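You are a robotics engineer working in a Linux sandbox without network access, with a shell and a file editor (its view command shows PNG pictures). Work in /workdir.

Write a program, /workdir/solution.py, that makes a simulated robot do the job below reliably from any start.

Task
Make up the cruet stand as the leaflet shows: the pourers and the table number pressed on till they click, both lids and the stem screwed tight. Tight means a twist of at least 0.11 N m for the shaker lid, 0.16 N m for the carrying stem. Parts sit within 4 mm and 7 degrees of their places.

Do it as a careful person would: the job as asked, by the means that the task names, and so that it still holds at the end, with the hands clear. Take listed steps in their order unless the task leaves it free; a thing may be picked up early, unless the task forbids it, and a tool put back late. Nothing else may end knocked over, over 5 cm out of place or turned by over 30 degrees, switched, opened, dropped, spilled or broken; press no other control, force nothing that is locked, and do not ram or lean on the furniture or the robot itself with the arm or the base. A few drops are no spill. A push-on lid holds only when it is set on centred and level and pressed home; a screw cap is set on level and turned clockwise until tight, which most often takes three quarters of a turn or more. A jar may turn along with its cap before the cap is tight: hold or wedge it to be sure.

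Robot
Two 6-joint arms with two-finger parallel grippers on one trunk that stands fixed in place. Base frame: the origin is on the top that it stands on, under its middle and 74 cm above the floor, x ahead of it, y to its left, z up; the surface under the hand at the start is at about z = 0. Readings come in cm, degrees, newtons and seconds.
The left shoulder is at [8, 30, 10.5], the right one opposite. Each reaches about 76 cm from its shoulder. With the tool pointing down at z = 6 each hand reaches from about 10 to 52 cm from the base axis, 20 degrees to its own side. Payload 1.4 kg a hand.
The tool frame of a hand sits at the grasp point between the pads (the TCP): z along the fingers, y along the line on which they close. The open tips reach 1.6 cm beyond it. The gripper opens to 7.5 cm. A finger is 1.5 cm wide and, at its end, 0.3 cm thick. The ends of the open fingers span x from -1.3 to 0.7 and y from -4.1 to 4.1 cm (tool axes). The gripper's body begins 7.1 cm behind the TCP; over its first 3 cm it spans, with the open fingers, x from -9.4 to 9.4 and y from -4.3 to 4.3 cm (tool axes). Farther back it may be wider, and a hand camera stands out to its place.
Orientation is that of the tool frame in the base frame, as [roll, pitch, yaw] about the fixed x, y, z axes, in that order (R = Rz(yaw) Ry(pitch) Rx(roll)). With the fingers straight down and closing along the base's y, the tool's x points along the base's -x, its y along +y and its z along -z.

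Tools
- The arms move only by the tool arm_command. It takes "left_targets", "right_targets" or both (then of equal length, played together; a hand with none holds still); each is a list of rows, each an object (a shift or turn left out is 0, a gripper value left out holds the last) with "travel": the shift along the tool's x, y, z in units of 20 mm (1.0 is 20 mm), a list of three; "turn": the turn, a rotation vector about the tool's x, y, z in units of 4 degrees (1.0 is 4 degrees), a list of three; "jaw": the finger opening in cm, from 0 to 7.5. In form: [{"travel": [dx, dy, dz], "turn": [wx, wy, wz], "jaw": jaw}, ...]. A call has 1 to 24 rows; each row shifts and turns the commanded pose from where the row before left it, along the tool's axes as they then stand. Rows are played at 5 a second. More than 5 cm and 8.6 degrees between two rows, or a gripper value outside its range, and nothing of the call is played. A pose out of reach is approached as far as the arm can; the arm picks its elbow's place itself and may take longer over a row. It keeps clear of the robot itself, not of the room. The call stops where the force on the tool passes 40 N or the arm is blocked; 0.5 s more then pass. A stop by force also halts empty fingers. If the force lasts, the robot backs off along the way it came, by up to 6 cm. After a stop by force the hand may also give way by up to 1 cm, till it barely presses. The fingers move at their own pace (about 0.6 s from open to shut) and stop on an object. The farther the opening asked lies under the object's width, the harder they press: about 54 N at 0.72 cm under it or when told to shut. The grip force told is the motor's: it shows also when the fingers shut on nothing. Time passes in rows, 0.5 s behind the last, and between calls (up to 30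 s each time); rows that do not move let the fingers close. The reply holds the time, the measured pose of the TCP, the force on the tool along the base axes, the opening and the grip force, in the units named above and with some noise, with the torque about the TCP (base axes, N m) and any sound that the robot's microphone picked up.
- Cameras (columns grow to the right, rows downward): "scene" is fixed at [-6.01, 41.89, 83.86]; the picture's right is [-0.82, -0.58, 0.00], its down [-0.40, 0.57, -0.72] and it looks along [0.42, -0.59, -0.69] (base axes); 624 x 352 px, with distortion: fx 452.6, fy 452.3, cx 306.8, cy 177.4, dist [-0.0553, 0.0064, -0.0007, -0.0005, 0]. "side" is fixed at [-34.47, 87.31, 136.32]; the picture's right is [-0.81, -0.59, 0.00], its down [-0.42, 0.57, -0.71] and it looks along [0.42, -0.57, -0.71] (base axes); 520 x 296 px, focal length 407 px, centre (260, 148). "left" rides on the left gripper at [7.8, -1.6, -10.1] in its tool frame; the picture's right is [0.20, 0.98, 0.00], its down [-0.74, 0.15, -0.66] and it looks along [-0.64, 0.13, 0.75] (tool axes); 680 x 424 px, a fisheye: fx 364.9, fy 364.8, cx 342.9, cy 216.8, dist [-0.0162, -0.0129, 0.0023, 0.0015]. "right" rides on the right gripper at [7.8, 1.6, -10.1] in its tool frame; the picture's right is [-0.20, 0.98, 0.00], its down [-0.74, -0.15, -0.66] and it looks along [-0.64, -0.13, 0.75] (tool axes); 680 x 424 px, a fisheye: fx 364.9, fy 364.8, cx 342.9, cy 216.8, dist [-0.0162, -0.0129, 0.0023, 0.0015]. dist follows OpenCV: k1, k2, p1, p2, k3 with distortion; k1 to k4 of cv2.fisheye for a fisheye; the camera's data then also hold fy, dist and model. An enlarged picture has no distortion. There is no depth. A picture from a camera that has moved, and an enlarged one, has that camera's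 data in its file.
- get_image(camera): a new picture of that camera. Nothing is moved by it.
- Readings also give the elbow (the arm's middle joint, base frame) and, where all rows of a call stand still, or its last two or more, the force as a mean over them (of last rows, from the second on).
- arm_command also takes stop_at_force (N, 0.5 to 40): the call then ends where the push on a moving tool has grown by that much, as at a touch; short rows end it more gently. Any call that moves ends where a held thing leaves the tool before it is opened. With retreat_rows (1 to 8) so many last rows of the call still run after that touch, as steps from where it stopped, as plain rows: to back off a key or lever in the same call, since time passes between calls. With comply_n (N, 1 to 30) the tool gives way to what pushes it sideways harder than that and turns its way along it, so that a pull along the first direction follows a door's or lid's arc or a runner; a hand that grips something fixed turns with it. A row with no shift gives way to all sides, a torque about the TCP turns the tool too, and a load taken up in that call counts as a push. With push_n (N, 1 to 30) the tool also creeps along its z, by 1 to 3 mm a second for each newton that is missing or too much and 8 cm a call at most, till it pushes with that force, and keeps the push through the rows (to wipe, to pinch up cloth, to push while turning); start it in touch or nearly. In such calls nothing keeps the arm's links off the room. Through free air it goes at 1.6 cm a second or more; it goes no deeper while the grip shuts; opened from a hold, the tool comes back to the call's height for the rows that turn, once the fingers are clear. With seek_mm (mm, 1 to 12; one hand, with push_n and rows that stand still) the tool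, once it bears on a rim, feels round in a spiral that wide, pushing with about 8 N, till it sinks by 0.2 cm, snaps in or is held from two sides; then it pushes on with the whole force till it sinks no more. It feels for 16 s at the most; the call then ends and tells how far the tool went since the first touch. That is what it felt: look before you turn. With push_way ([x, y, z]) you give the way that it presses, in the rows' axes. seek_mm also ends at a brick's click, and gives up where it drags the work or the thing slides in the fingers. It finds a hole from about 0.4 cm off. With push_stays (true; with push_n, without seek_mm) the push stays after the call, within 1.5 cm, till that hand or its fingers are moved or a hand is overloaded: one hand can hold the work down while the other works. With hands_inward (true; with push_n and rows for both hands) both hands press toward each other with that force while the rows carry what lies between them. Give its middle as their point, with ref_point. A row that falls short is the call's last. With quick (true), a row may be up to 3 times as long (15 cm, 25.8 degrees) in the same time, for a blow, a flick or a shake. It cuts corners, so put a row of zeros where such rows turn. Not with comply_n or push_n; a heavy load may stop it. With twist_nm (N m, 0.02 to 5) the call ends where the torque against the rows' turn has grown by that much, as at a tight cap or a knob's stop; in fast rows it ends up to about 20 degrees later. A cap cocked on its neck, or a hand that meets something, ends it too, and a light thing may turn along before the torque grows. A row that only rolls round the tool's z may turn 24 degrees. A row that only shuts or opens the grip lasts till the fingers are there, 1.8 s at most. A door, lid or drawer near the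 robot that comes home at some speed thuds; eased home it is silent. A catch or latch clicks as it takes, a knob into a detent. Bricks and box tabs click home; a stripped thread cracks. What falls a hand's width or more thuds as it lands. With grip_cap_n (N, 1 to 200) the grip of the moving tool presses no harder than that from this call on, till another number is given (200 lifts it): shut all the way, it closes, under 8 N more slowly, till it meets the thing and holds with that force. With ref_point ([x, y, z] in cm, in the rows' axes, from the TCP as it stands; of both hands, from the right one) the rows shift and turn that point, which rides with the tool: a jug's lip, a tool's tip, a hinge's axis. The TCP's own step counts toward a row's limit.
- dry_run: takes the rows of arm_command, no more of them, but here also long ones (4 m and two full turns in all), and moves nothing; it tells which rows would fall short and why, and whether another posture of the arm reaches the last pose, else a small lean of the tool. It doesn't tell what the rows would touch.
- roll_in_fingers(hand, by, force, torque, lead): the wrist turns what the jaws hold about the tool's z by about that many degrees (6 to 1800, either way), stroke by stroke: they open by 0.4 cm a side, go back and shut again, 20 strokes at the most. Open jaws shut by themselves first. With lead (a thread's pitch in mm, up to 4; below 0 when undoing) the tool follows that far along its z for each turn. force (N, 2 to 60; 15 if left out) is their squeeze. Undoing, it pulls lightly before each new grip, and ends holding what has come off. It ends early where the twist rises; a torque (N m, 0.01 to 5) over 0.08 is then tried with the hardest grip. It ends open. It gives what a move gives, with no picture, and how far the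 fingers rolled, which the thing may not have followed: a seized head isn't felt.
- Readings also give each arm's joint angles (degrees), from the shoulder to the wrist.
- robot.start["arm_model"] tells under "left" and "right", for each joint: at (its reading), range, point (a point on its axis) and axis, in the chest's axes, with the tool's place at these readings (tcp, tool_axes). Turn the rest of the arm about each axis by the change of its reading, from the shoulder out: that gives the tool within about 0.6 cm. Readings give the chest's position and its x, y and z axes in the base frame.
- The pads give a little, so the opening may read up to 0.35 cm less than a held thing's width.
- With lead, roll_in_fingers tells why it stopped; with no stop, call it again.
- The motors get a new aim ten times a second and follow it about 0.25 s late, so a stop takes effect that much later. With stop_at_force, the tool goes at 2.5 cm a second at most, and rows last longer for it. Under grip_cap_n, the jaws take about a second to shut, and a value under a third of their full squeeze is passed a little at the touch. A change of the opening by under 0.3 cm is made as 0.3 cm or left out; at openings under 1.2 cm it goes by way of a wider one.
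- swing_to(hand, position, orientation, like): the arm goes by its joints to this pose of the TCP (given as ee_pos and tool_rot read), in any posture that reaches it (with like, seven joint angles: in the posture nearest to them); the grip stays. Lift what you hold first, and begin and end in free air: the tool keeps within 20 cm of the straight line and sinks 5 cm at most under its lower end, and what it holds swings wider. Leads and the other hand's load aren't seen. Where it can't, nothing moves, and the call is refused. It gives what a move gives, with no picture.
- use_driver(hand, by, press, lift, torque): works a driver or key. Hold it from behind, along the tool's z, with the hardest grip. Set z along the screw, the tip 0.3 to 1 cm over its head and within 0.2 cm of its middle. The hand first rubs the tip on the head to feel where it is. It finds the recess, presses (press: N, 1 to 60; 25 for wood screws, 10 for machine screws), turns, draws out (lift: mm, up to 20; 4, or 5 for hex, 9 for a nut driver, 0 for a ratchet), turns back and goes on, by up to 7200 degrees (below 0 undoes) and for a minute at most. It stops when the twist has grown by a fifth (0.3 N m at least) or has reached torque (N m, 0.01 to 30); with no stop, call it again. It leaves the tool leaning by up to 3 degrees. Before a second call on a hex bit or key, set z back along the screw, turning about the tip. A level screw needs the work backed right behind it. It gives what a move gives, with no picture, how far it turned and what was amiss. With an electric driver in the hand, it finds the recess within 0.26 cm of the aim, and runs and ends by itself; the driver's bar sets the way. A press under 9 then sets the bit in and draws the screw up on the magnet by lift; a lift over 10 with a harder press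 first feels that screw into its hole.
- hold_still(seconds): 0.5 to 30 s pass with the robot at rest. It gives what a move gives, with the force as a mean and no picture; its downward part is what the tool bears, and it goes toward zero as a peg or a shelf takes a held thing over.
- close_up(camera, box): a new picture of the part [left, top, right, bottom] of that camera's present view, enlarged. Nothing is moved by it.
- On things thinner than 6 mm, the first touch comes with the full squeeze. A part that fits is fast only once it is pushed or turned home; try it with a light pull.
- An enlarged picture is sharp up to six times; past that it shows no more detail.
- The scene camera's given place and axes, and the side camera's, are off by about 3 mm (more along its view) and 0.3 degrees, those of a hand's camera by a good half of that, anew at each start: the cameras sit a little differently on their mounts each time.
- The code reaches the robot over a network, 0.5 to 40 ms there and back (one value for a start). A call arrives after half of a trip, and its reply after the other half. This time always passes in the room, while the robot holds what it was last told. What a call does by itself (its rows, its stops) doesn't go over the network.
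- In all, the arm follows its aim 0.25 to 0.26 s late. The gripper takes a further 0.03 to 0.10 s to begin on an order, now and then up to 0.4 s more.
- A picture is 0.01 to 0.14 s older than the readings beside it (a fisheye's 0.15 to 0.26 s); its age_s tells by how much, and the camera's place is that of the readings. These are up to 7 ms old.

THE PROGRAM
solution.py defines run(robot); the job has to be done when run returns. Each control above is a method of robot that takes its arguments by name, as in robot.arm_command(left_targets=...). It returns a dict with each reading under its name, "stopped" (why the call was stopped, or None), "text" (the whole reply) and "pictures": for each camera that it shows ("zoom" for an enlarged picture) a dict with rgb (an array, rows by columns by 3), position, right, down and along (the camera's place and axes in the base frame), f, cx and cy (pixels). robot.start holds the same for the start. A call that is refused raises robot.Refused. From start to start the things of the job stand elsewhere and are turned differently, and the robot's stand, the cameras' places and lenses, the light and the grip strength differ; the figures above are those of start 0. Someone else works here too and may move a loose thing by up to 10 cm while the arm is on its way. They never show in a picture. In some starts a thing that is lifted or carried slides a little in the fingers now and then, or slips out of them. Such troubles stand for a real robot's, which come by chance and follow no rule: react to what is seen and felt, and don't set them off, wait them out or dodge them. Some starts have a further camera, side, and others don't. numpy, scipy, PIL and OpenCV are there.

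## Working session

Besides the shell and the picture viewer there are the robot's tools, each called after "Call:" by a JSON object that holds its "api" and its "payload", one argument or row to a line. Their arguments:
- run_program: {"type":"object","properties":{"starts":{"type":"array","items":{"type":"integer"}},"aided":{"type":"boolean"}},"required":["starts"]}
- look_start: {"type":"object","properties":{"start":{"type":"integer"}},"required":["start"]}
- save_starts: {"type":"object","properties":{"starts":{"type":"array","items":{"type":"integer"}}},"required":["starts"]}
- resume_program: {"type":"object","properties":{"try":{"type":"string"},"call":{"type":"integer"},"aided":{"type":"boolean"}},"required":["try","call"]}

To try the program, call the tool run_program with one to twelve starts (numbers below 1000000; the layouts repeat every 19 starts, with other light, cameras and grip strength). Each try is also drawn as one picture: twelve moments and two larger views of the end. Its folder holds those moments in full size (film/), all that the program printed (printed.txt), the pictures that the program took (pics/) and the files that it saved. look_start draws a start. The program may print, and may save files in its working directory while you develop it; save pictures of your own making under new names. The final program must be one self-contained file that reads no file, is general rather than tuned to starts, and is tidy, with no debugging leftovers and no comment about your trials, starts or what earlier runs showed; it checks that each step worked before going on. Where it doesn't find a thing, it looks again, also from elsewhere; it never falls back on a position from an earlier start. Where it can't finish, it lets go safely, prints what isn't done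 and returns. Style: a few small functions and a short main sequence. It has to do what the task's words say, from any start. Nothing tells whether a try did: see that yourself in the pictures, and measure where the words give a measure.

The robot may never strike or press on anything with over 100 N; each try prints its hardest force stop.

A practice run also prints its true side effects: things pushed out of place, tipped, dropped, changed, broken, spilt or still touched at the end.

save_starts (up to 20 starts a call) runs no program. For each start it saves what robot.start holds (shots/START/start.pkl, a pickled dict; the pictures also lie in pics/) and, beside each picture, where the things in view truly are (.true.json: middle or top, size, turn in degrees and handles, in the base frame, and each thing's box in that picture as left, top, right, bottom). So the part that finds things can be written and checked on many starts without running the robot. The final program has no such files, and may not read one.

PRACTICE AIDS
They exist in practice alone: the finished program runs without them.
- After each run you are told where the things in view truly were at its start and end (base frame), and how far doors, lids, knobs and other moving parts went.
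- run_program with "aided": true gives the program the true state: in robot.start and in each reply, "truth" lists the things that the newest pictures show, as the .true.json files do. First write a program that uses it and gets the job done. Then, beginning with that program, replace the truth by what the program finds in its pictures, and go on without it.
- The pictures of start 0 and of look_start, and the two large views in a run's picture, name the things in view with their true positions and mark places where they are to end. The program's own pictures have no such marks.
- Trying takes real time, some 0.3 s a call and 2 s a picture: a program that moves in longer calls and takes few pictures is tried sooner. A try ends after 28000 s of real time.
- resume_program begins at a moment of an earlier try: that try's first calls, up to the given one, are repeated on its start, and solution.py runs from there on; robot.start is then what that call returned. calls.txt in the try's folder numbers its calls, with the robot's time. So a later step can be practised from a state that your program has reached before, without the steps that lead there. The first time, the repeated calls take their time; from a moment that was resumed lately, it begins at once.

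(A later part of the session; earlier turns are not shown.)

Call:
{"api": "run_program", "payload": {
  "starts": [0],
  "aided": true
}}

```text
start 0: the program ran to its end; ended at 3 s after 13 calls; force stops 0; side effects: none; picture: runs/003_start0/film.png
truly, at the start (base frame, cm): cruet stand base middle [38.0, -22.5, 1.3], turned -90.0 degrees; small oil cruet middle [46.3, 10.1, 5.7], turned -88.0 degrees; small vinegar cruet middle [46.7, -0.9, 5.7], turned -88.0 degrees; glazed salt shaker middle [37.0, -40.7, 3.4], turned -134.0 degrees; glazed pepper shaker middle [37.5, -51.0, 3.4], turned -90.0 degrees; toothpick holder middle [27.5, 4.0, 3.7], turned -88.0 degrees; cruet pourer middle [36.3, 9.8, 3.3], turned -88.0 degrees; cruet pourer middle [46.2, -7.2, 1.7], turned 49.0 degrees; shaker lid middle [28.5, -43.0, 1.4], turned -90.0 degrees; shaker lid middle [28.5, -51.0, 1.4], turned -90.0 degrees; carrying stem middle [47.0, -56.0, 7.6], turned -90.0 degrees; table number middle [43.3, -43.3, 1.3], turned 104.0 degrees; cruet tray middle [38.0, -50.0, 1.1], turned -90.0 degrees; cruet tray middle [37.5, 4.8, 0.9], turned -88.0 degrees; spray arm tray middle [30.0, 20.5, -24.4], turned -90.0 degrees
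truly, at the end (base frame, cm): cruet stand base middle [38.0, -22.5, 1.3], turned -90.0 degrees; small oil cruet middle [46.3, 10.1, 5.7], turned -88.0 degrees; small vinegar cruet middle [46.7, -0.9, 5.7], turned -88.0 degrees; glazed salt shaker middle [37.0, -40.7, 3.4], turned -134.0 degrees; glazed pepper shaker middle [37.5, -51.0, 3.4], turned -90.0 degrees; toothpick holder middle [27.5, 4.0, 3.7], turned -88.0 degrees; cruet pourer middle [36.3, 9.8, 3.3], turned -88.0 degrees; cruet pourer middle [46.2, -7.2, 1.7], turned 49.0 degrees; shaker lid middle [28.5, -43.0, 1.4], turned -90.0 degrees; shaker lid middle [28.5, -51.0, 1.4], turned -90.0 degrees; carrying stem middle [47.0, -56.0, 7.6], turned -90.0 degrees; table number middle [43.3, -43.3, 1.3], turned 104.0 degrees; cruet tray middle [37.5, 4.8, 0.9], turned -88.0 degrees; cruet tray middle [38.0, -50.0, 1.1], turned -90.0 degrees; spray arm tray middle [30.0, 20.5, -24.4], turned -90.0 degrees; burger press plunger middle [6.0, -97.0, 30.2], slid to -0.0 (shut 0.0, open 8.5)
truly, parts that move: burger press plunger slides from 0 (shut) to 85 (open) mm: -0 at the start, -0 to -0 on the way, -0 at the end
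-1.13], 'right_moment': [-0.01, -0.03, 0.01], 'right_grip_width': 7.5, 'right_grasp_force': 0.0, 'right_joint angles': [-58.9, 2.2, 0.0, 89.3, 87.5, 90.7, -58.5], 'right_elbow': [7.61, -32.59, 36.9], 'chest position': [0.01, 0.03, 10.5], 'chest axes': [[1.0, 0.0, 0.0], [0.0, 1.0, 0.0], [0.0, 0.0, 1.0]], 'truth': [{'name': 'cruet stand base', 'centre': [38.0, -22.5, 1.3], 'size': [20.0, 14.0, 2.6], 'yaw': -90.0, 'tilt': 0, 'foot_top_z': [0.0, 2.6]}, {'name': 'small oil cruet', 'centre': [46.3, 10.1, 5.7], 'size': [4.8, 4.8, 10.6], 'yaw': -88.0, 'tilt': 0, 'foot_top_z': [0.4, 11.0]}, {'name': 'small vinegar cruet', 'centre': [46.7, -0.9, 5.7], 'size': [4.8, 4.8, 10.6], 'yaw': -88.0, 'tilt': 0, 'foot_top_z': [0.4, 11.0]}, {'name': 'glazed salt shaker', 'centre': [37.0, -40.7, 3.4], 'size': [3.8, 3.8, 6.0], 'yaw': -134.0, 'tilt': 0, 'foot_top_z': [0.4, 6.4]}, {'name': 'glazed pepper shaker', 'centre': [37.5, -51.0, 3.4], 'size': [3.8, 3.8, 6.0], 'yaw': -90.0, 'tilt': 0, 'foot_top_z': [0.4, 6.4]}, {'name': 'toothpick holder', 'centre': [27.5, 4.0, 3.7], 'size': [3.2, 3.2, 6.6], 'yaw': -88.0, 'tilt': 0, 'foot_top_z': [0.4, 7.0]}, {'name': 'cruet pourer', 'centre': [36.3, 9.8, 3.3], 'size': [2.5, 2.5, 5.6], 'yaw': -88.0, 'tilt': 0, 'foot_top_z': [0.5, 6.1]}, {'name': 'cruet pourer', 'centre': [46.2, -7.2, 1.7], 'size': [2.5, 2.5, 5.6], 'yaw': 49.0, 'tilt': 90, 'foot_top_z': [0.4, 2.9]}, {'name': 'shaker lid', 'centre': [28.5, -43.0, 1.4], 'size': [3.8, 3.8, 1.9], 'yaw': -90.0, 'tilt': 0, 'foot_top_z': [0.4, 2.3]}, {'name': 'shaker lid', 'centre': [28.5, -51.0, 1.4], 'size': [3.8, 3.8, 1.9], 'yaw': -90.0, 'tilt': 0, 'foot_top_z': [0.4, 2.3]}, {'name': 'carrying stem', 'centre': [47.0, -56.0, 7.6], 'size': [2.8, 2.8, 14.3], 'yaw': -90.0, 'tilt': 0, 'foot_top_z': [0.4, 14.7]}, {'name':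 'table number', 'centre': [43.3, -43.3, 1.3], 'size': [4.4, 2.4, 5.0], 'yaw': 104.0, 'tilt': 105, 'foot_top_z': [-0.5, 3.1]}, {'name': 'cruet tray', 'centre': [37.5, 4.8, 0.9], 'size': [27.0, 32.0, 1.8], 'yaw': -88.0, 'tilt': 0, 'foot_top_z': [0.0, 1.8]}, {'name': 'cruet tray', 'centre': [38.0, -50.0, 1.1], 'size': [27.0, 32.0, 2.2], 'yaw': -90.0, 'tilt': 0, 'foot_top_z': [0.0, 2.2]}, {'name': 'spray arm tray', 'centre': [30.0, 20.5, -24.4], 'size': [27.0, 32.0, 1.2], 'yaw': -90.0, 'tilt': 0, 'foot_top_z': [-25.0, -23.8]}, {'name': 'burger press plunger', 'centre': [6.0, -97.0, 30.2], 'moves': 'slides', 'axis': [0.0, 0.0, -1.0], 'now': -0.0, 'shut_open': [0.0, 8.5]}], 'pictures': {}}
```

```bash
cd /workdir; ls -R runs/003_start0; cut -c1-700 runs/003_start0/printed.txt | grep -v "^left_\|^right_\|^chest" | head -60; cat runs/003_start0/calls.txt | cut -c1-200
```

```text
runs/003_start0:
calls.txt
film
film.png
pics
printed.txt
solution.py

runs/003_start0/film:
00_0s.png
01_0s.png
02_0s.png
03_0s.png
04_0s.png
05_0s.png
06_3s.png
07_3s.png
08_3s.png
09_3s.png
10_3s.png
11_3s.png

runs/003_start0/pics:
000_left.json
000_left.png
000_right.json
000_right.png
000_scene.json
000_scene.png
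000_side.json
000_side.png
001_zoom.json
001_zoom.png
002_zoom.json
002_zoom.png
003_zoom.json
003_zoom.png
004_zoom.json
004_zoom.png
005_zoom.json
005_zoom.png
006_zoom.json
006_zoom.png
007_zoom.json
007_zoom.png
008_zoom.json
008_zoom.png
009_right.json
009_right.png
010_zoom.json
010_zoom.png
['Refused', 'start']
[{'name': 'cruet stand base', 'centre': [38.0, -22.5, 1.3], 'size': [20.0, 14.0, 2.6], 'yaw': -90.0, 'tilt': 0, 'foot_top_z': [0.0, 2.6]}, {'name': 'small oil cruet', 'centre': [46.3, 10.1, 5.7], 'size': [4.8, 4.8, 10.6], 'yaw': -88.0, 'tilt': 0, 'foot_top_z': [0.4, 11.0]}, {'name': 'small vinegar cruet', 'centre': [46.7, -0.9, 5.7], 'size': [4.8, 4.8, 10.6], 'yaw': -88.0, 'tilt': 0, 'foot_top_z': [0.4, 11.0]}, {'name': 'glazed salt shaker', 'centre': [37.0, -40.7, 3.4], 'size': [3.8, 3.8, 6.0], 'yaw': -134.0, 'tilt': 0, 'foot_top_z': [0.4, 6.4]}, {'name': 'glazed pepper shaker', 'centre': [37.5, -51.0, 3.4], 'size': [3.8, 3.8, 6.0], 'yaw': -90.0, 'tilt': 0, 'foot_top_z': [0.4, 6.4]}, {'name
1.82 times; it has an f, cx and cy of its own {'position': array([-6.01, 41.89, 83.86]), 'right': array([-0.8151, -0.5794,  0.    ]), 'down': array([-0.4021,  0.5657, -0.7199]), 'along': array([ 0.4171, -0.5868, -0.6941]), 'f': 824.2, 'cx': 467.3, 'cy': 262.6, 'age_s': 0.019, 'rgb': (350, 624, 3)}
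4.32 times; it has an f, cx and cy of its own {'position': array([-6.01, 41.89, 83.86]), 'right': array([-0.8151, -0.5794,  0.    ]), 'down': array([-0.4021,  0.5657, -0.7199]), 'along': array([ 0.4171, -0.5868, -0.6941]), 'f': 1955.4, 'cx': 841.6, 'cy': 468.5, 'age_s': 0.049, 'rgb': (350, 624, 3)}
4.32 times; it has an f, cx and cy of its own {'position': array([-6.01, 41.89, 83.86]), 'right': array([-0.8151, -0.5794,  0.    ]), 'down': array([-0.4021,  0.5657, -0.7199]), 'along': array([ 0.4171, -0.5868, -0.6941]), 'f': 1957.4, 'cx': 580.8, 'cy': 577.0, 'age_s': 0.049, 'rgb': (350, 624, 3)}
4.35 times; it has an f, cx and cy of its own {'position': array([-6.01, 41.89, 83.86]), 'right': array([-0.8151, -0.5794,  0.    ]), 'down': array([-0.4021,  0.5657, -0.7199]), 'along': array([ 0.4171, -0.5868, -0.6941]), 'f': 1967.7, 'cx': 778.1, 'cy': 229.0, 'age_s': 0.045, 'rgb': (350, 624, 3)}
4.36 times; it has an f, cx and cy of its own {'position': array([-6.01, 41.89, 83.86]), 'right': array([-0.8151, -0.5794,  0.    ]), 'down': array([-0.4021,  0.5657, -0.7199]), 'along': array([ 0.4171, -0.5868, -0.6941]), 'f': 1971.9, 'cx': 516.5, 'cy': 360.4, 'age_s': 0.022, 'rgb': (350, 624, 3)}
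4.37 times; it has an f, cx and cy of its own {'position': array([-6.01, 41.89, 83.86]), 'right': array([-0.8151, -0.5794,  0.    ]), 'down': array([-0.4021,  0.5657, -0.7199]), 'along': array([ 0.4171, -0.5868, -0.6941]), 'f': 1976.0, 'cx': 287.0, 'cy': 76.0, 'age_s': 0.019, 'rgb': (350, 624, 3)}
3.31 times; it has an f, cx and cy of its own {'position': array([-6.01, 41.89, 83.86]), 'right': array([-0.8151, -0.5794,  0.    ]), 'down': array([-0.4021,  0.5657, -0.7199]), 'along': array([ 0.4171, -0.5868, -0.6941]), 'f': 1499.8, 'cx': 109.6, 'cy': 341.4, 'age_s': 0.039, 'rgb': (350, 624, 3)}
3.85 times; it has an f, cx and cy of its own {'position': array([-6.01, 41.89, 83.86]), 'right': array([-0.8151, -0.5794,  0.    ]), 'down': array([-0.4021,  0.5657, -0.7199]), 'along': array([ 0.4171, -0.5868, -0.6941]), 'f': 1741.0, 'cx': 647.8, 'cy': -87.0, 'age_s': 0.026, 'rgb': (350, 624, 3)}
dict_keys(['stopped', 'text', 'taken', 'truth', 'pictures']) taken
2.63 times; it has an f, cx and cy of its own {'position': array([  8.26, -52.42,  22.43]), 'right': array([ 0.2074,  0.9782, -0.0159]), 'down': array([ 0.7397, -0.1462,  0.6568]), 'along': array([ 0.6401, -0.148 , -0.7538]), 'f': 961.5, 'cx': 70.5, 'cy': 104.3, 'age_s': 0.185, 'rgb': (680, 680, 3)}
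dict_keys(['stopped', 'text', 'time', 'left_ee_pos', 'left_tool_rot', 'left_force', 'left_moment', 'left_grip_width', 'left_grasp_force', 'left_joint angles', 'left_elbow', 'right_ee_pos', 'right_tool_rot', 'right_force', 'right_moment', 'right_grip_width', 'right_grasp_force', 'right_joint angles', 'right_elbow', 'right hand out of reach, approached as far as the arm can', "right joints allow a turn about the tool's z of", 'chest position', 'chest axes', 'truth', 'pictures']) time: 1.6
right hand out of reach, approached as far as the arm can: row 4 (row 4: joint 4 at its end (1 is at the shoulder); short by 2.0 cm and 0.0 degrees)
right joints allow a turn about the tool's z of: [50.0, -50.0]
{'stopped': None, 'text': 'right hand would fall short: row 1, 2, 3, 4, 5 (row 1: joint 4 at its end (1 is at the shoulder); short by 18.1 cm and 0.0 degrees; no clear posture reaches the last pose from here)', 'right hand would fall short': 'row 1, 2, 3, 4, 5 (row 1: joint 4 at its end (1 is at the shoulder); short by 18.1 cm and 0.0 degrees; no clear posture reaches the last pose from here)', 'truth': [{'name': 'cruet stand base', 'centre': [38.0, -22.5, 1.3], 'size': [20.0, 14.0, 2.6], 'yaw': -90.0, 'tilt': 0, 'foot_top_z': [0.0, 2.6]}, {'name': 'small oil cruet', 'centre': [46.3, 10.1, 5.7], 'size': [4.8, 4.8, 10.6], 'yaw': -88.0, 'tilt': 0, 'foot_top_z': [0.4, 11.0]}, {'name': 'small vi
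{'stopped': None, 'text': 'time: 3.1\nleft_ee_pos: [39.94, 29.62, 10.89]\nleft_tool_rot: [-179.6, -0.7, -180.0]\nleft_force: [0.1, 0.1, 1.1]\nleft_mean force: [-0.19, 0.07, -0.18]\nleft_moment: [0.03, -0.01, 0.0]\nleft_grip_width: 7.5\nleft_grasp_force: 0.0\nleft_joint angles: [0.4, 25.6, 0.0, 76.8, 78.3, 89.6, 0.4]\nleft_elbow: [19.4, 29.91, 34.3]\nright_ee_pos: [15.94, -54.11, 18.2]\nright_tool_rot: [-178.8, -0.1, 179.6]\nright_force: [-0.9, 0.8, -0.5]\nright_mean force: [-0.54, 0.9, -1.13]\nright_moment: [-0.01, -0.03, 0.01]\nright_grip_width: 7.5\nright_grasp_force: 0.0\nright_joint angles: [-58.9, 2.2, 0.0, 89.3, 87.5, 90.7, -58.5]\nright_elbow: [7.61, -32.59, 36.9]\nchest position: [0.
1 0.1 s close_up
2 0.1 s close_up
3 0.1 s close_up
4 0.1 s close_up
5 0.1 s close_up
6 0.2 s close_up
7 0.2 s close_up
8 0.2 s close_up
9 0.2 s get_image
10 0.2 s close_up
11 1.6 s arm_command
12 1.6 s dry_run
13 3.1 s hold_still
```

```bash
cd /workdir; cat > /tmp/mont.py <<'E'
import sys, cv2, numpy as np
out=sys.argv[1]; cols=int(sys.argv[2]); sc=float(sys.argv[3]); fs=sys.argv[4:]
ims=[cv2.imread(f) for f in fs]
ims=[cv2.resize(i,None,fx=sc,fy=sc,interpolation=cv2.INTER_CUBIC if sc>1 else cv2.INTER_AREA) for i in ims]
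h=max(i.shape[0] for i in ims); w=max(i.shape[1] for i in ims)
rows=(len(ims)+cols-1)//cols
M=np.zeros((rows*h,cols*w,3),np.uint8)
for k,(i,f) in enumerate(zip(ims,fs)):
    r,c=divmod(k,cols); M[r*h:r*h+i.shape[0],c*w:c*w+i.shape[1]]=i
    cv2.putText(M,f.split('/')[-1][:-4],(c*w+3,r*h+14),0,0.45,(0,255,255),1)
cv2.imwrite(out,M)
E
cp /tmp/mont.py /workdir/mont.py; cd runs/003_start0/pics; python3 /tmp/mont.py /tmp/m.png 2 1.5 002_zoom.png 003_zoom.png 004_zoom.png 005_zoom.png;  python3 /tmp/mont.py /tmp/m2.png 2 1.5 006_zoom.png 007_zoom.png 008_zoom.png 001_zoom.png
```

```text
(no output)
```

View /tmp/m.png

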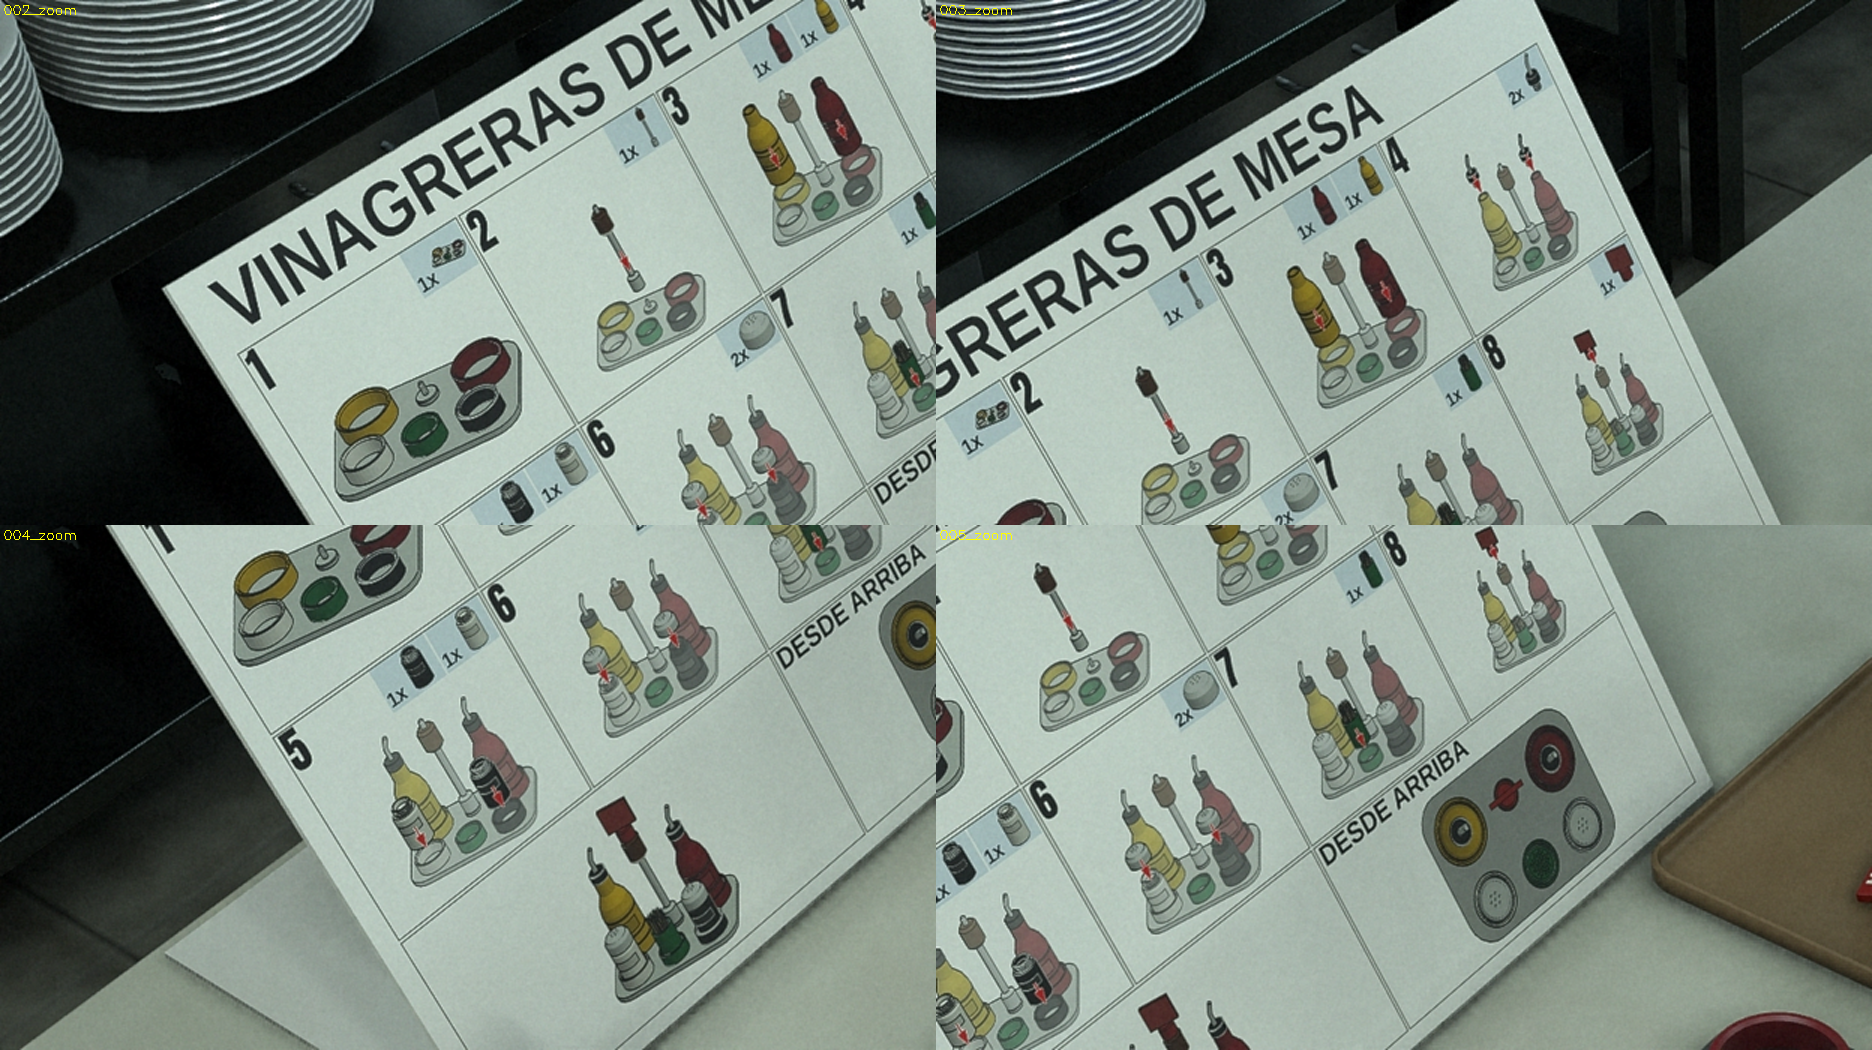

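View /tmp/m2.png

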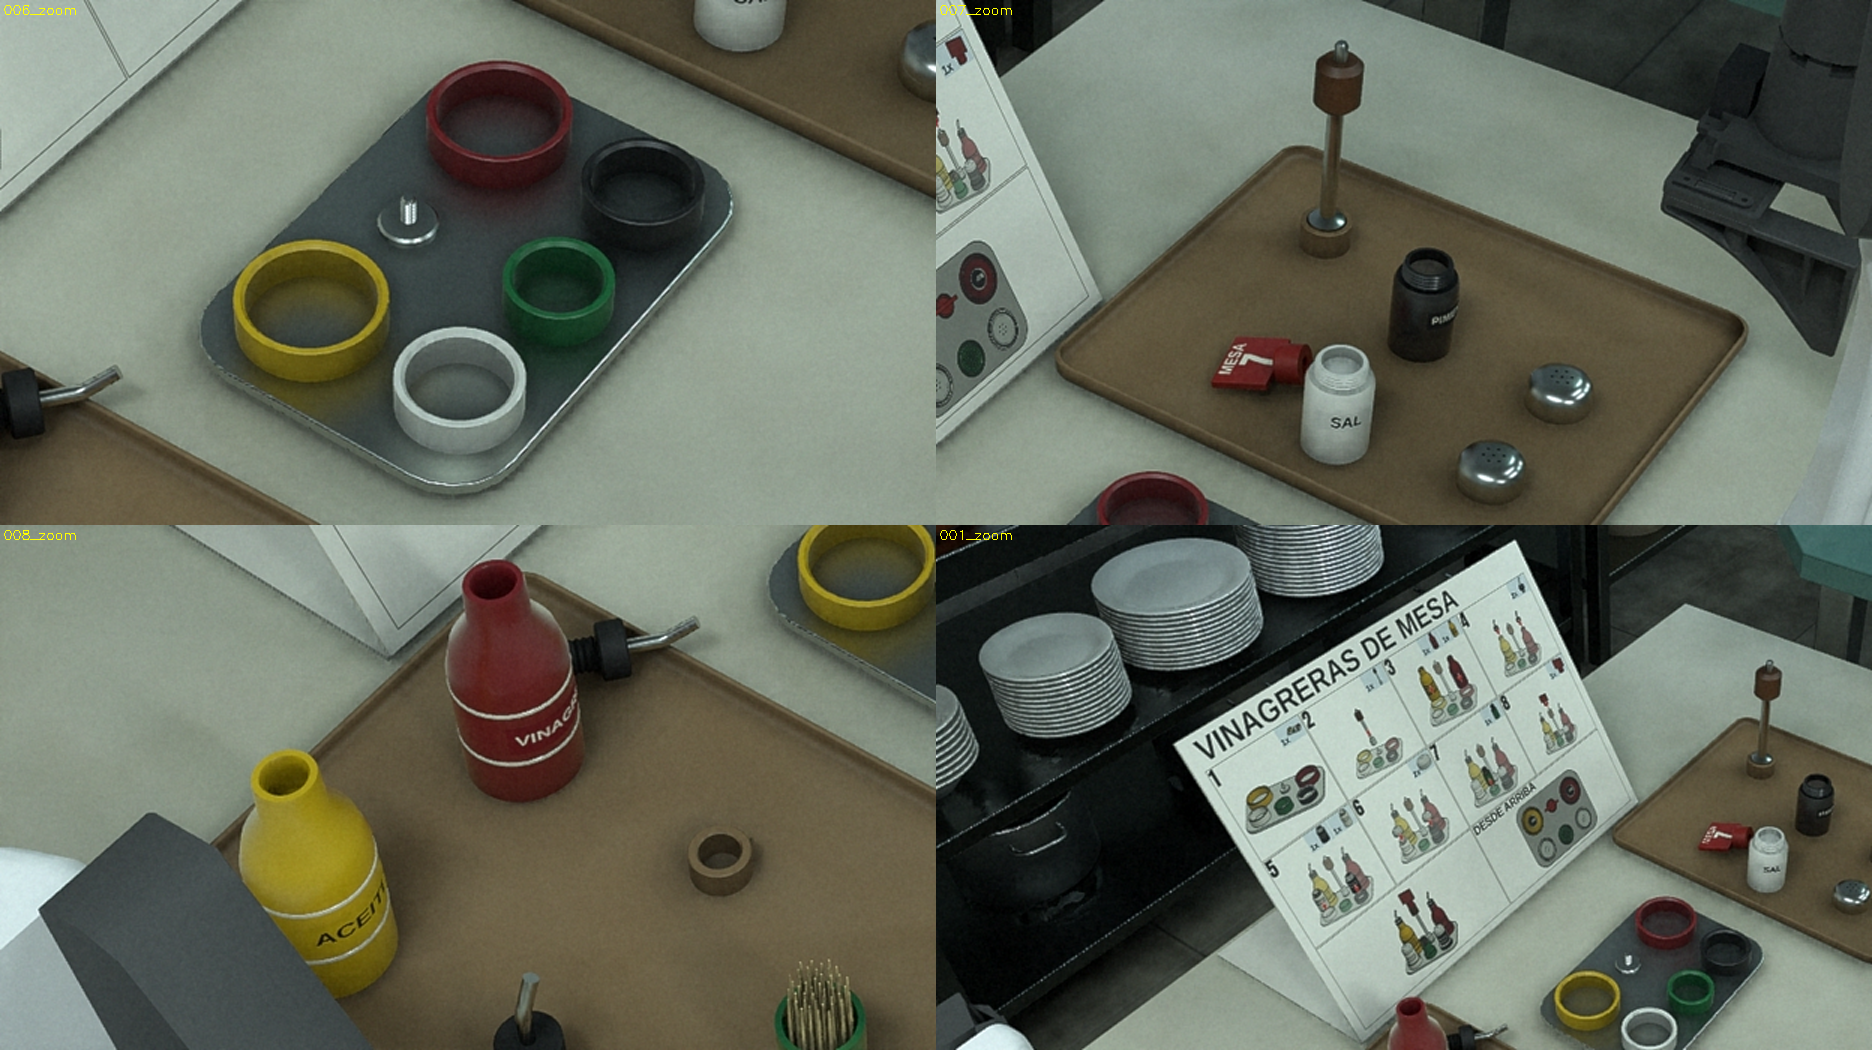

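View /workdir/runs/003_start0/film.png

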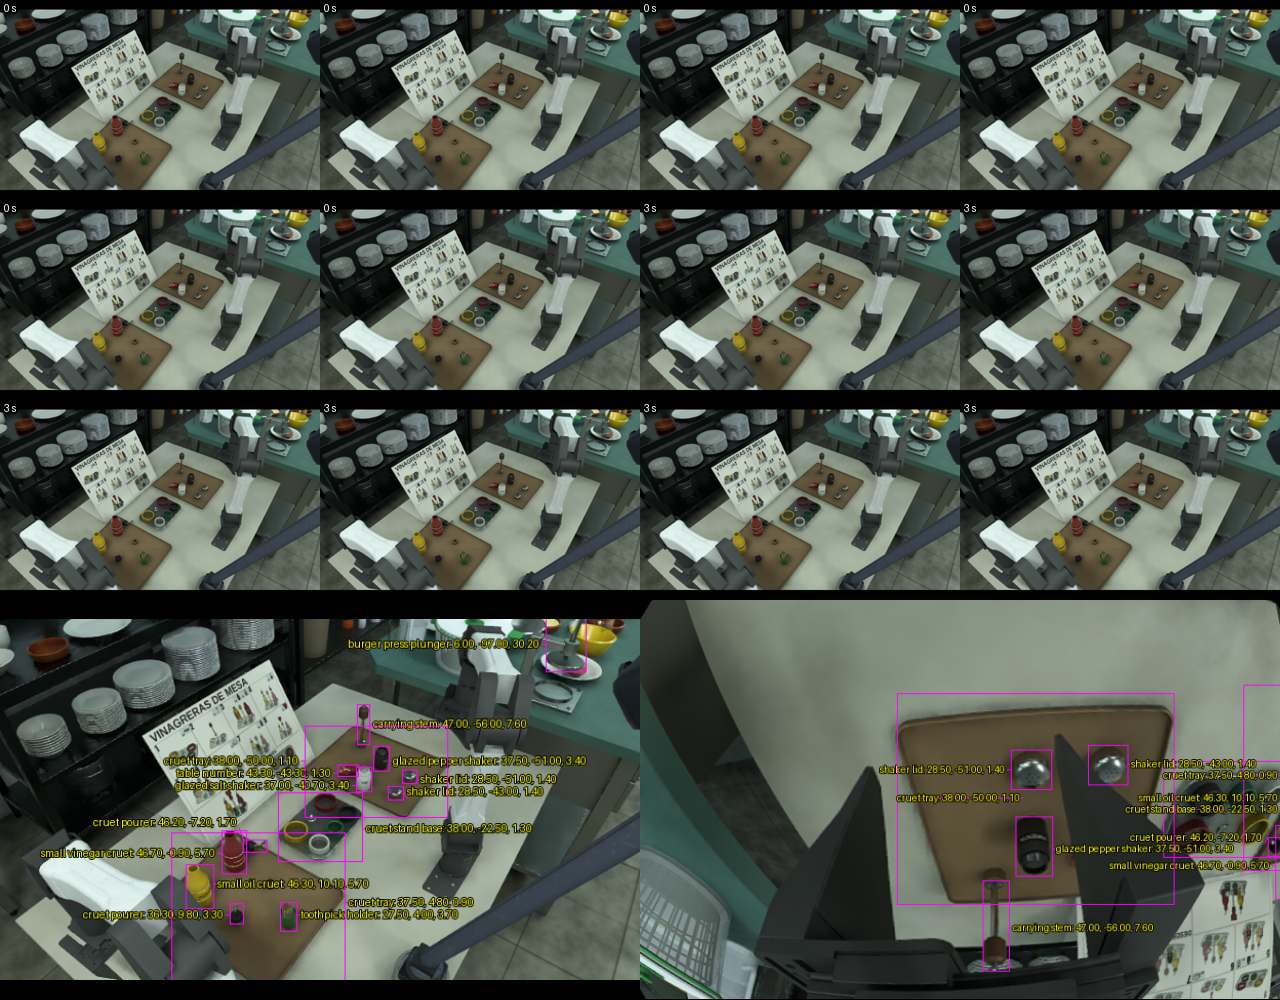

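```bash
mkdir -p /workdir/dev; cd /workdir/dev; cat > kin0.py <<'E'
import pickle, numpy as np
from scipy.spatial.transform import Rotation as Rot
s=pickle.load(open('../shots/0/start.pkl','rb'))
np.set_printoptions(precision=3,suppress=True)
def rot(a,deg): return Rot.from_rotvec(np.array(a)/np.linalg.norm(a)*np.radians(deg)).as_matrix()
for st in (0,3,14):
  s=pickle.load(open(f'../shots/{st}/start.pkl','rb'))
  for h in ('left','right'):
    m=s['arm_model'][h]; idx=[0,1,3,4,5,6]
    q0=np.array(m['at'])[idx]; P=np.array(m['point'])[idx]; A=np.array(m['axis'])[idx]
    q=np.array([0,0,90,0,90,0.])
    R=np.eye(3); t=np.zeros(3)
    print(st,h)
    for i in range(6):
        print('  ',R@P[i]+t, R@A[i])
        Ri=rot(A[i],q[i]-q0[i]); t=t+R@(P[i]-Ri@P[i]); R=R@Ri
    print('  tcp',R@m['tcp']+t, (R@np.array(m['tool_axes']).T).T.ravel())
E
python3 kin0.py
```

```text
0 left
   [ 6.   30.   -4.09] [ 0.  0. -1.]
   [ 8.    29.993 -0.   ] [0. 1. 0.]
   [ 8.002 30.    26.407] [ 0.  1. -0.]
   [32.496 29.997 32.404] [ 0.  1. -0.]
   [39.896 30.002 36.359] [ 0. -0.  1.]
   [43.427 29.998 32.404] [-1.  0.  0.]
  tcp [56.524 30.    28.011] [-0.  0. -1.  0.  1.  0.  1. -0. -0.]
0 right
   [  6.   -30.    -4.09] [0. 0. 1.]
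   [  7.996 -29.998   0.   ] [0. 1. 0.]
   [  7.997 -29.995  26.408] [0. 1. 0.]
   [ 32.501 -30.     32.412] [0. 1. 0.]
   [ 39.9   -30.     36.358] [ 0.  0. -1.]
   [ 43.432 -30.007  32.412] [ 1. -0.  0.]
  tcp [ 56.539 -30.002  28.018] [ 0. -0. -1.  0.  1. -0.  1. -0.  0.]
3 left
   [ 6.   30.   -4.09] [ 0.  0. -1.]
   [ 8.    29.994 -0.   ] [0. 1. 0.]
   [ 8.002 29.996 26.403] [0. 1. 0.]
   [32.502 29.997 32.405] [0. 1. 0.]
   [39.901 29.993 36.351] [-0. -0.  1.]
   [43.428 29.993 32.401] [-1.  0. -0.]
  tcp [56.533 29.992 28.003] [ 0.  0. -1.  0.  1. -0.  1. -0.  0.]
3 right
   [  6.   -30.    -4.09] [0. 0. 1.]
   [  8.    -29.994  -0.   ] [0. 1. 0.]
   [  7.994 -29.994  26.404] [ 0.  1. -0.]
   [ 32.497 -29.995  32.403] [ 0.  1. -0.]
   [ 39.902 -30.001  36.356] [-0. -0. -1.]
   [ 43.432 -30.001  32.399] [ 1.  0. -0.]
  tcp [ 56.53  -29.999  27.999] [-0. -0. -1. -0.  1. -0.  1.  0. -0.]
14 left
   [ 6.   30.   -4.09] [ 0.  0. -1.]
   [ 8.    29.995  0.   ] [-0.  1.  0.]
   [ 7.999 30.001 26.402] [-0.  1.  0.]
   [32.497 30.    32.401] [-0.  1. -0.]
   [39.899 29.999 36.354] [-0. -0.  1.]
   [43.428 29.995 32.399] [-1. -0.  0.]
  tcp [56.53  29.995 28.003] [-0. -0. -1. -0.  1.  0.  1.  0. -0.]
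14 right
   [  6.   -30.    -4.09] [0. 0. 1.]
   [  8.    -29.994  -0.   ] [0. 1. 0.]
   [  7.995 -29.992  26.399] [0. 1. 0.]
   [ 32.494 -30.004  32.401] [0. 1. 0.]
   [ 39.896 -29.999  36.352] [ 0. -0. -1.]
   [ 43.423 -29.998  32.405] [ 1. -0.  0.]
  tcp [ 56.528 -30.005  28.006] [ 0. -0. -1.  0.  1. -0.  1. -0.  0.]
```

```bash
cd /workdir/dev; cat > geo.py <<'E'
import numpy as np, cv2
from scipy.spatial.transform import Rotation
from scipy.optimize import least_squares

def unit(v):
    v = np.asarray(v, float)
    return v / np.linalg.norm(v, axis=-1, keepdims=True)

def frame(R=np.eye(3), p=(0, 0, 0)):
    T = np.eye(4); T[:3, :3] = R; T[:3, 3] = p
    return T

def turn(vec_deg, p=(0, 0, 0)):
    return frame(Rotation.from_rotvec(np.radians(vec_deg)).as_matrix(), p)

def shift(x=0, y=0, z=0):
    return frame(p=(x, y, z))

def rotvec(T):
    return np.degrees(Rotation.from_matrix(T[:3, :3]).as_rotvec())

inv = np.linalg.inv
def apply(T, P):
    return np.asarray(P) @ T[:3, :3].T + T[:3, 3]

def pose_of(reading, hand):
    return frame(Rotation.from_euler('xyz', reading[hand + '_tool_rot'], degrees=True).as_matrix(), reading[hand + '_ee_pos'])

def joints_of(reading, hand):
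    return np.delete(reading[hand + '_joint angles'], 2)

LO = np.array([-148, -88, 2, -88, 2, -118.]); HI = np.array([173, 118, 175, 88, 178, 118.])
SIDE = {'left': 1, 'right': -1}
def chain(hand):
    s = SIDE[hand]
    P = np.array([[6, 0, -4.09], [8, 0, 0], [8, 0, 26.4], [32.5, 0, 32.4], [39.9, 0, 32.4], [39.9, 0, 32.4]]) + [0, 30 * s, 10.5]
    A = np.array([[0, 0, -s], [0, 1, 0], [0, 1, 0], [0, 1, 0], [0, 0, s], [-s, 0, 0]], float)
    T = frame(np.array([[0, 0, 1], [0, 1, 0], [-1, 0, 0]]), [56.53, 30 * s, 38.5])
    return P, A, T
Q0 = np.array([0, 0, 90, 0, 90, 0.])
def fk(hand, q, full=False):
    P, A, T0 = chain(hand)
    T = np.eye(4); out = []
    for p, a, d in zip(P, A, np.asarray(q) - Q0):
        J = turn(a * d); J[:3, 3] = p - J[:3, :3] @ p
        T = T @ J
        out.append((apply(T, p), T[:3, :3] @ a, T))
    return (T @ T0, out) if full else T @ T0

def ik(hand, T):
    s = SIDE[hand]
    W = apply(T, [-4.4, 0, -16.63]) - [6, 30 * s, 10.5]
    az = np.arctan2(W[1], W[0])
    e = np.array([np.cos(az), np.sin(az), 0]); n = np.array([-e[1], e[0], 0])
    d = T[:3, 2]
    side = np.arcsin(np.clip(d @ n, -1, 1)); pitch = np.arctan2(-d[2], d @ e)
    r = W @ e - 2 - 7.4 * np.cos(pitch); z = W[2] + 7.4 * np.sin(pitch)
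    a, b = 26.4, np.hypot(24.5, 6); D = np.hypot(r, z)
    if D > a + b or D < 5: return None
    up = np.arctan2(z, r) + np.arccos((a * a + D * D - b * b) / (2 * a * D))
    q2 = 90 - np.degrees(up)
    fore = np.degrees(np.arctan2(z - a * np.sin(up), r - a * np.cos(up)) - np.arctan2(6, 24.5))
    q3 = 90 - fore - q2
    q4 = np.degrees(pitch) + fore
    ax5 = np.sin(pitch) * e + np.cos(pitch) * np.array([0, 0, 1.])
    x0 = -ax5; y0 = np.cross(d, x0)
    roll = np.degrees(np.arctan2(T[:3, 0] @ y0, T[:3, 0] @ x0))
    return np.array([-s * np.degrees(az), q2, q3, q4, 90 + s * np.degrees(side), -s * roll])

def margin(q):
    return -99 if q is None else min((q - LO).min(), (HI - q).min())

def down(yaw=0, pitch=0, p=(0, 0, 0), roll=0):
    """tool pointing down; yaw about vertical; pitch>0 leans the fingers forward"""
    return shift(*p) @ turn([0, 0, yaw]) @ turn([0, -pitch, 0]) @ turn([roll,0,0]) @ frame(np.diag([-1., 1, -1]))

class Cam:
    def __init__(s, d):
        s.rgb = d.get('rgb'); s.f = np.array([d['f'], d.get('fy', d['f'])]); s.c = np.array([d['cx'], d['cy']])
        s.dist = np.array(d.get('dist', [])); s.model = d.get('model')
        R = np.array([d['right'], d['down'], d['along']], float).T
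        u, _, vt = np.linalg.svd(R)
        s.T = frame(u @ vt, d['position'])
    def project(s, P, T=None):
        return s.local(apply(inv(s.T if T is None else T), P))
    def local(s, Q):
        if s.model == 'fisheye':
            r = np.hypot(Q[..., 0], Q[..., 1]) + 1e-9; th = np.arctan2(r, Q[..., 2]); k = s.dist; t2 = th * th
            xy = Q[..., :2] * (th * (1 + t2 * (k[0] + t2 * (k[1] + t2 * (k[2] + t2 * k[3])))) / r)[..., None]
        else:
            xy = Q[..., :2] / np.maximum(Q[..., 2:], 1e-3)
            if s.model == 'radial':
                k1, k2, p1, p2, k3 = s.dist; x, y = xy[..., 0], xy[..., 1]; r2 = x * x + y * y
                g = 1 + r2 * (k1 + r2 * (k2 + r2 * k3))
                xy = np.stack([x * g + 2 * p1 * x * y + p2 * (r2 + 2 * x * x), y * g + p1 * (r2 + 2 * y * y) + 2 * p2 * x * y], -1)
        return xy * s.f + s.c
    def ray(s, uv):
        uv = np.asarray(uv, float).reshape(-1, 1, 2); K = np.array([[s.f[0], 0, s.c[0]], [0, s.f[1], s.c[1]], [0, 0, 1]])
        if s.model == 'fisheye': xy = cv2.fisheye.undistortPoints(uv, K, s.dist)
        else: xy = cv2.undistortPoints(uv, K, s.dist if s.model else None)
        return unit(np.c_[xy.reshape(-1, 2), np.ones(len(xy))])
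    def onplane(s, uv, z):
        d = s.ray(uv) @ s.T[:3, :3].T; o = s.T[:3, 3]
        return o + d * ((z - o[2]) / d[:, 2])[:, None]

def load(path):
    import json
    d = json.load(open(path[:-4] + '.json')); d['rgb'] = cv2.imread(path)[:, :, ::-1].copy()
    return Cam(d)
np.set_printoptions(precision=2, suppress=True, linewidth=160)
E
cat > t.py <<'E'
from geo import *
import pickle
for st in (0,1,14):
    s=pickle.load(open(f'../shots/{st}/start.pkl','rb'))
    for h in SIDE:
        T=pose_of(s,h); q=joints_of(s,h)
        print(q, ik(h,T), fk(h,q)[:3,3]-T[:3,3], (inv(T)@Cam(s['pictures'][h]).T)[:3].ravel())
rng=np.random.default_rng(0)
for h in SIDE:
    q=np.array([20,30,70,40,60,50.]); print(ik(h,fk(h,q)))
print('tool down; margins vs r (cols) and z (rows) for tool yaw 0, 90, 180')
for yaw,pitch in ((0,0),(90,0),(0,15),(0,30),(0,45)):
    print(yaw,pitch,np.arange(20,68,3))
    for z in (2,6,10,14,16,18,20,24,28):
        print(z,[int(margin(ik('right',down(yaw,pitch,(6+r,-30,z))))) for r in range(20,68,3)])
E
python3 t.py
```

```text
[ 0.4 25.6 76.8 78.3 89.6  0.4] [ 0.35 25.6  76.88 78.22 89.6   0.35] [-0.   -0.03  0.03] [  0.2   -0.74  -0.64   7.79   0.98   0.15   0.13  -1.69  -0.    -0.66   0.75 -10.11]
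[-59.    1.4 103.6  74.2  90.7 -58.7] [-58.98   1.4  103.63  74.22  90.69 -58.69] [-0.   -0.02  0.01] [ -0.2   -0.74  -0.64   7.72   0.98  -0.15  -0.13   1.59  -0.    -0.66   0.75 -10.1 ]
[ 0.3 25.7 75.4 80.  89.7  0.4] [ 0.35 25.69 75.39 80.02 89.69  0.45] [ 0.    0.04 -0.01] [  0.2   -0.74  -0.64   7.77   0.98   0.15   0.13  -1.55   0.    -0.66   0.75 -10.09]
[-62.3  21.4  80.2  77.3  90.9 -61.9] [-62.26  21.44  80.09  77.37  90.92 -61.98] [-0.02  0.01 -0.02] [ -0.2   -0.74  -0.64   7.82   0.98  -0.15  -0.13   1.61   0.    -0.66   0.75 -10.13]
[  0.4   4.5 100.9  75.   89.7   0.4] [  0.46   4.51 100.93  74.96  89.7    0.46] [-0.    0.03  0.02] [  0.2   -0.74  -0.64   7.77   0.98   0.15   0.13  -1.64  -0.    -0.66   0.75 -10.08]
[ 0.4 26.5 72.9 83.  89.6  0.4] [ 0.42 26.56 72.79 83.05 89.58  0.42] [-0.02 -0.02 -0.01] [ -0.2   -0.74  -0.64   7.76   0.98  -0.15  -0.13   1.61  -0.    -0.66   0.75 -10.11]
[20. 30. 70. 40. 60. 50.]
[20. 30. 70. 40. 60. 50.]
tool down; margins vs r (cols) and z (rows) for tool yaw 0, 90, 180
0 0 [20 23 26 29 32 35 38 41 44 47 50 53 56 59 62 65]
2 [37, 36, 35, 34, 31, 28, 24, 19, 12, -99, -99, -99, -99, -99, -99, -99]
6 [27, 27, 26, 25, 23, 20, 16, 10, 2, -99, -99, -99, -99, -99, -99, -99]
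10 [17, 18, 17, 16, 14, 11, 7, 0, -99, -99, -99, -99, -99, -99, -99, -99]
14 [8, 9, 8, 7, 5, 1, -3, -15, -99, -99, -99, -99, -99, -99, -99, -99]
16 [4, 4, 4, 2, 0, -3, -9, -99, -99, -99, -99, -99, -99, -99, -99, -99]
18 [0, 0, 0, -2, -4, -9, -19, -99, -99, -99, -99, -99, -99, -99, -99, -99]
20 [-4, -4, -5, -7, -10, -16, -99, -99, -99, -99, -99, -99, -99, -99, -99, -99]
24 [-14, -14, -16, -19, -25, -99, -99, -99, -99, -99, -99, -99, -99, -99, -99, -99]
28 [-25, -26, -30, -99, -99, -99, -99, -99, -99, -99, -99, -99, -99, -99, -99, -99]
90 0 [20 23 26 29 32 35 38 41 44 47 50 53 56 59 62 65]
2 [36, 37, 37, 36, 34, 32, 29, 26, 21, 15, 5, -99, -99, -99, -99, -99]
6 [25, 27, 27, 27, 26, 24, 21, 18, 13, 6, -99, -99, -99, -99, -99, -99]
10 [16, 17, 18, 18, 17, 15, 12, 9, 3, -6, -99, -99, -99, -99, -99, -99]
14 [7, 8, 9, 8, 8, 6, 3, 0, -8, -99, -99, -99, -99, -99, -99, -99]
16 [2, 4, 4, 4, 3, 1, -1, -6, -19, -99, -99, -99, -99, -99, -99, -99]
18 [-1, 0, 0, 0, -1, -3, -7, -13, -99, -99, -99, -99, -99, -99, -99, -99]
20 [-6, -4, -4, -5, -6, -9, -13, -27, -99, -99, -99, -99, -99, -99, -99, -99]
24 [-15, -14, -14, -15, -17, -22, -99, -99, -99, -99, -99, -99, -99, -99, -99, -99]
28 [-25, -25, -26, -28, -36, -99, -99, -99, -99, -99, -99, -99, -99, -99, -99, -99]
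0 15 [20 23 26 29 32 35 38 41 44 47 50 53 56 59 62 65]
2 [32, 38, 44, 51, 50, 48, 46, 43, 39, 34, 27, 12, -99, -99, -99, -99]
6 [38, 40, 41, 41, 41, 39, 37, 35, 31, 25, 17, -99, -99, -99, -99, -99]
10 [28, 30, 32, 32, 32, 31, 29, 26, 22, 15, -99, -99, -99, -99, -99, -99]
14 [19, 21, 23, 23, 23, 21, 19, 16, 11, 0, -99, -99, -99, -99, -99, -99]
16 [15, 17, 18, 18, 18, 17, 14, 11, 5, -99, -99, -99, -99, -99, -99, -99]
18 [11, 12, 13, 14, 13, 12, 9, 5, -3, -99, -99, -99, -99, -99, -99, -99]
20 [6, 8, 9, 9, 8, 7, 4, -1, -99, -99, -99, -99, -99, -99, -99, -99]
24 [-2, 0, 0, 0, -1, -4, -11, -99, -99, -99, -99, -99, -99, -99, -99, -99]
28 [-11, -11, -11, -12, -16, -99, -99, -99, -99, -99, -99, -99, -99, -99, -99, -99]
0 30 [20 23 26 29 32 35 38 41 44 47 50 53 56 59 62 65]
2 [20, 25, 30, 35, 42, 48, 56, 63, 64, 61, 57, 52, 46, 30, -99, -99]
6 [29, 32, 37, 42, 48, 54, 59, 58, 55, 53, 49, 44, 37, -99, -99, -99]
10 [37, 41, 45, 48, 50, 50, 50, 49, 47, 44, 40, 35, 24, -99, -99, -99]
14 [30, 34, 37, 39, 41, 41, 41, 40, 38, 35, 30, 23, -99, -99, -99, -99]
16 [26, 30, 33, 35, 36, 36, 36, 35, 33, 30, 25, 13, -99, -99, -99, -99]
18 [22, 26, 28, 30, 31, 32, 32, 30, 28, 24, 18, -99, -99, -99, -99, -99]
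20 [18, 22, 24, 26, 27, 27, 27, 25, 23, 18, 8, -99, -99, -99, -99, -99]
24 [10, 13, 15, 17, 18, 17, 16, 14, 10, -99, -99, -99, -99, -99, -99, -99]
28 [2, 4, 6, 7, 7, 6, 4, -1, -99, -99, -99, -99, -99, -99, -99, -99]
0 45 [20 23 26 29 32 35 38 41 44 47 50 53 56 59 62 65]
2 [8, 11, 15, 20, 26, 32, 39, 46, 53, 61, 69, 78, 77, 72, 57, 36]
6 [17, 19, 23, 27, 32, 38, 44, 51, 58, 66, 74, 73, 69, 64, 50, 18]
10 [26, 28, 31, 35, 40, 45, 51, 57, 64, 70, 68, 65, 61, 56, 39, -99]
14 [36, 38, 40, 44, 48, 53, 58, 63, 62, 61, 59, 56, 52, 46, -99, -99]
16 [38, 43, 45, 48, 52, 56, 58, 58, 58, 57, 55, 52, 47, 39, -99, -99]
18 [34, 39, 44, 47, 50, 52, 53, 54, 53, 52, 50, 47, 42, 26, -99, -99]
20 [31, 35, 40, 43, 46, 47, 49, 49, 49, 47, 45, 41, 35, -99, -99, -99]
24 [24, 28, 32, 35, 37, 39, 39, 40, 39, 37, 34, 29, -99, -99, -99, -99]
28 [17, 20, 24, 26, 28, 29, 30, 30, 28, 25, 19, -99, -99, -99, -99, -99]
```

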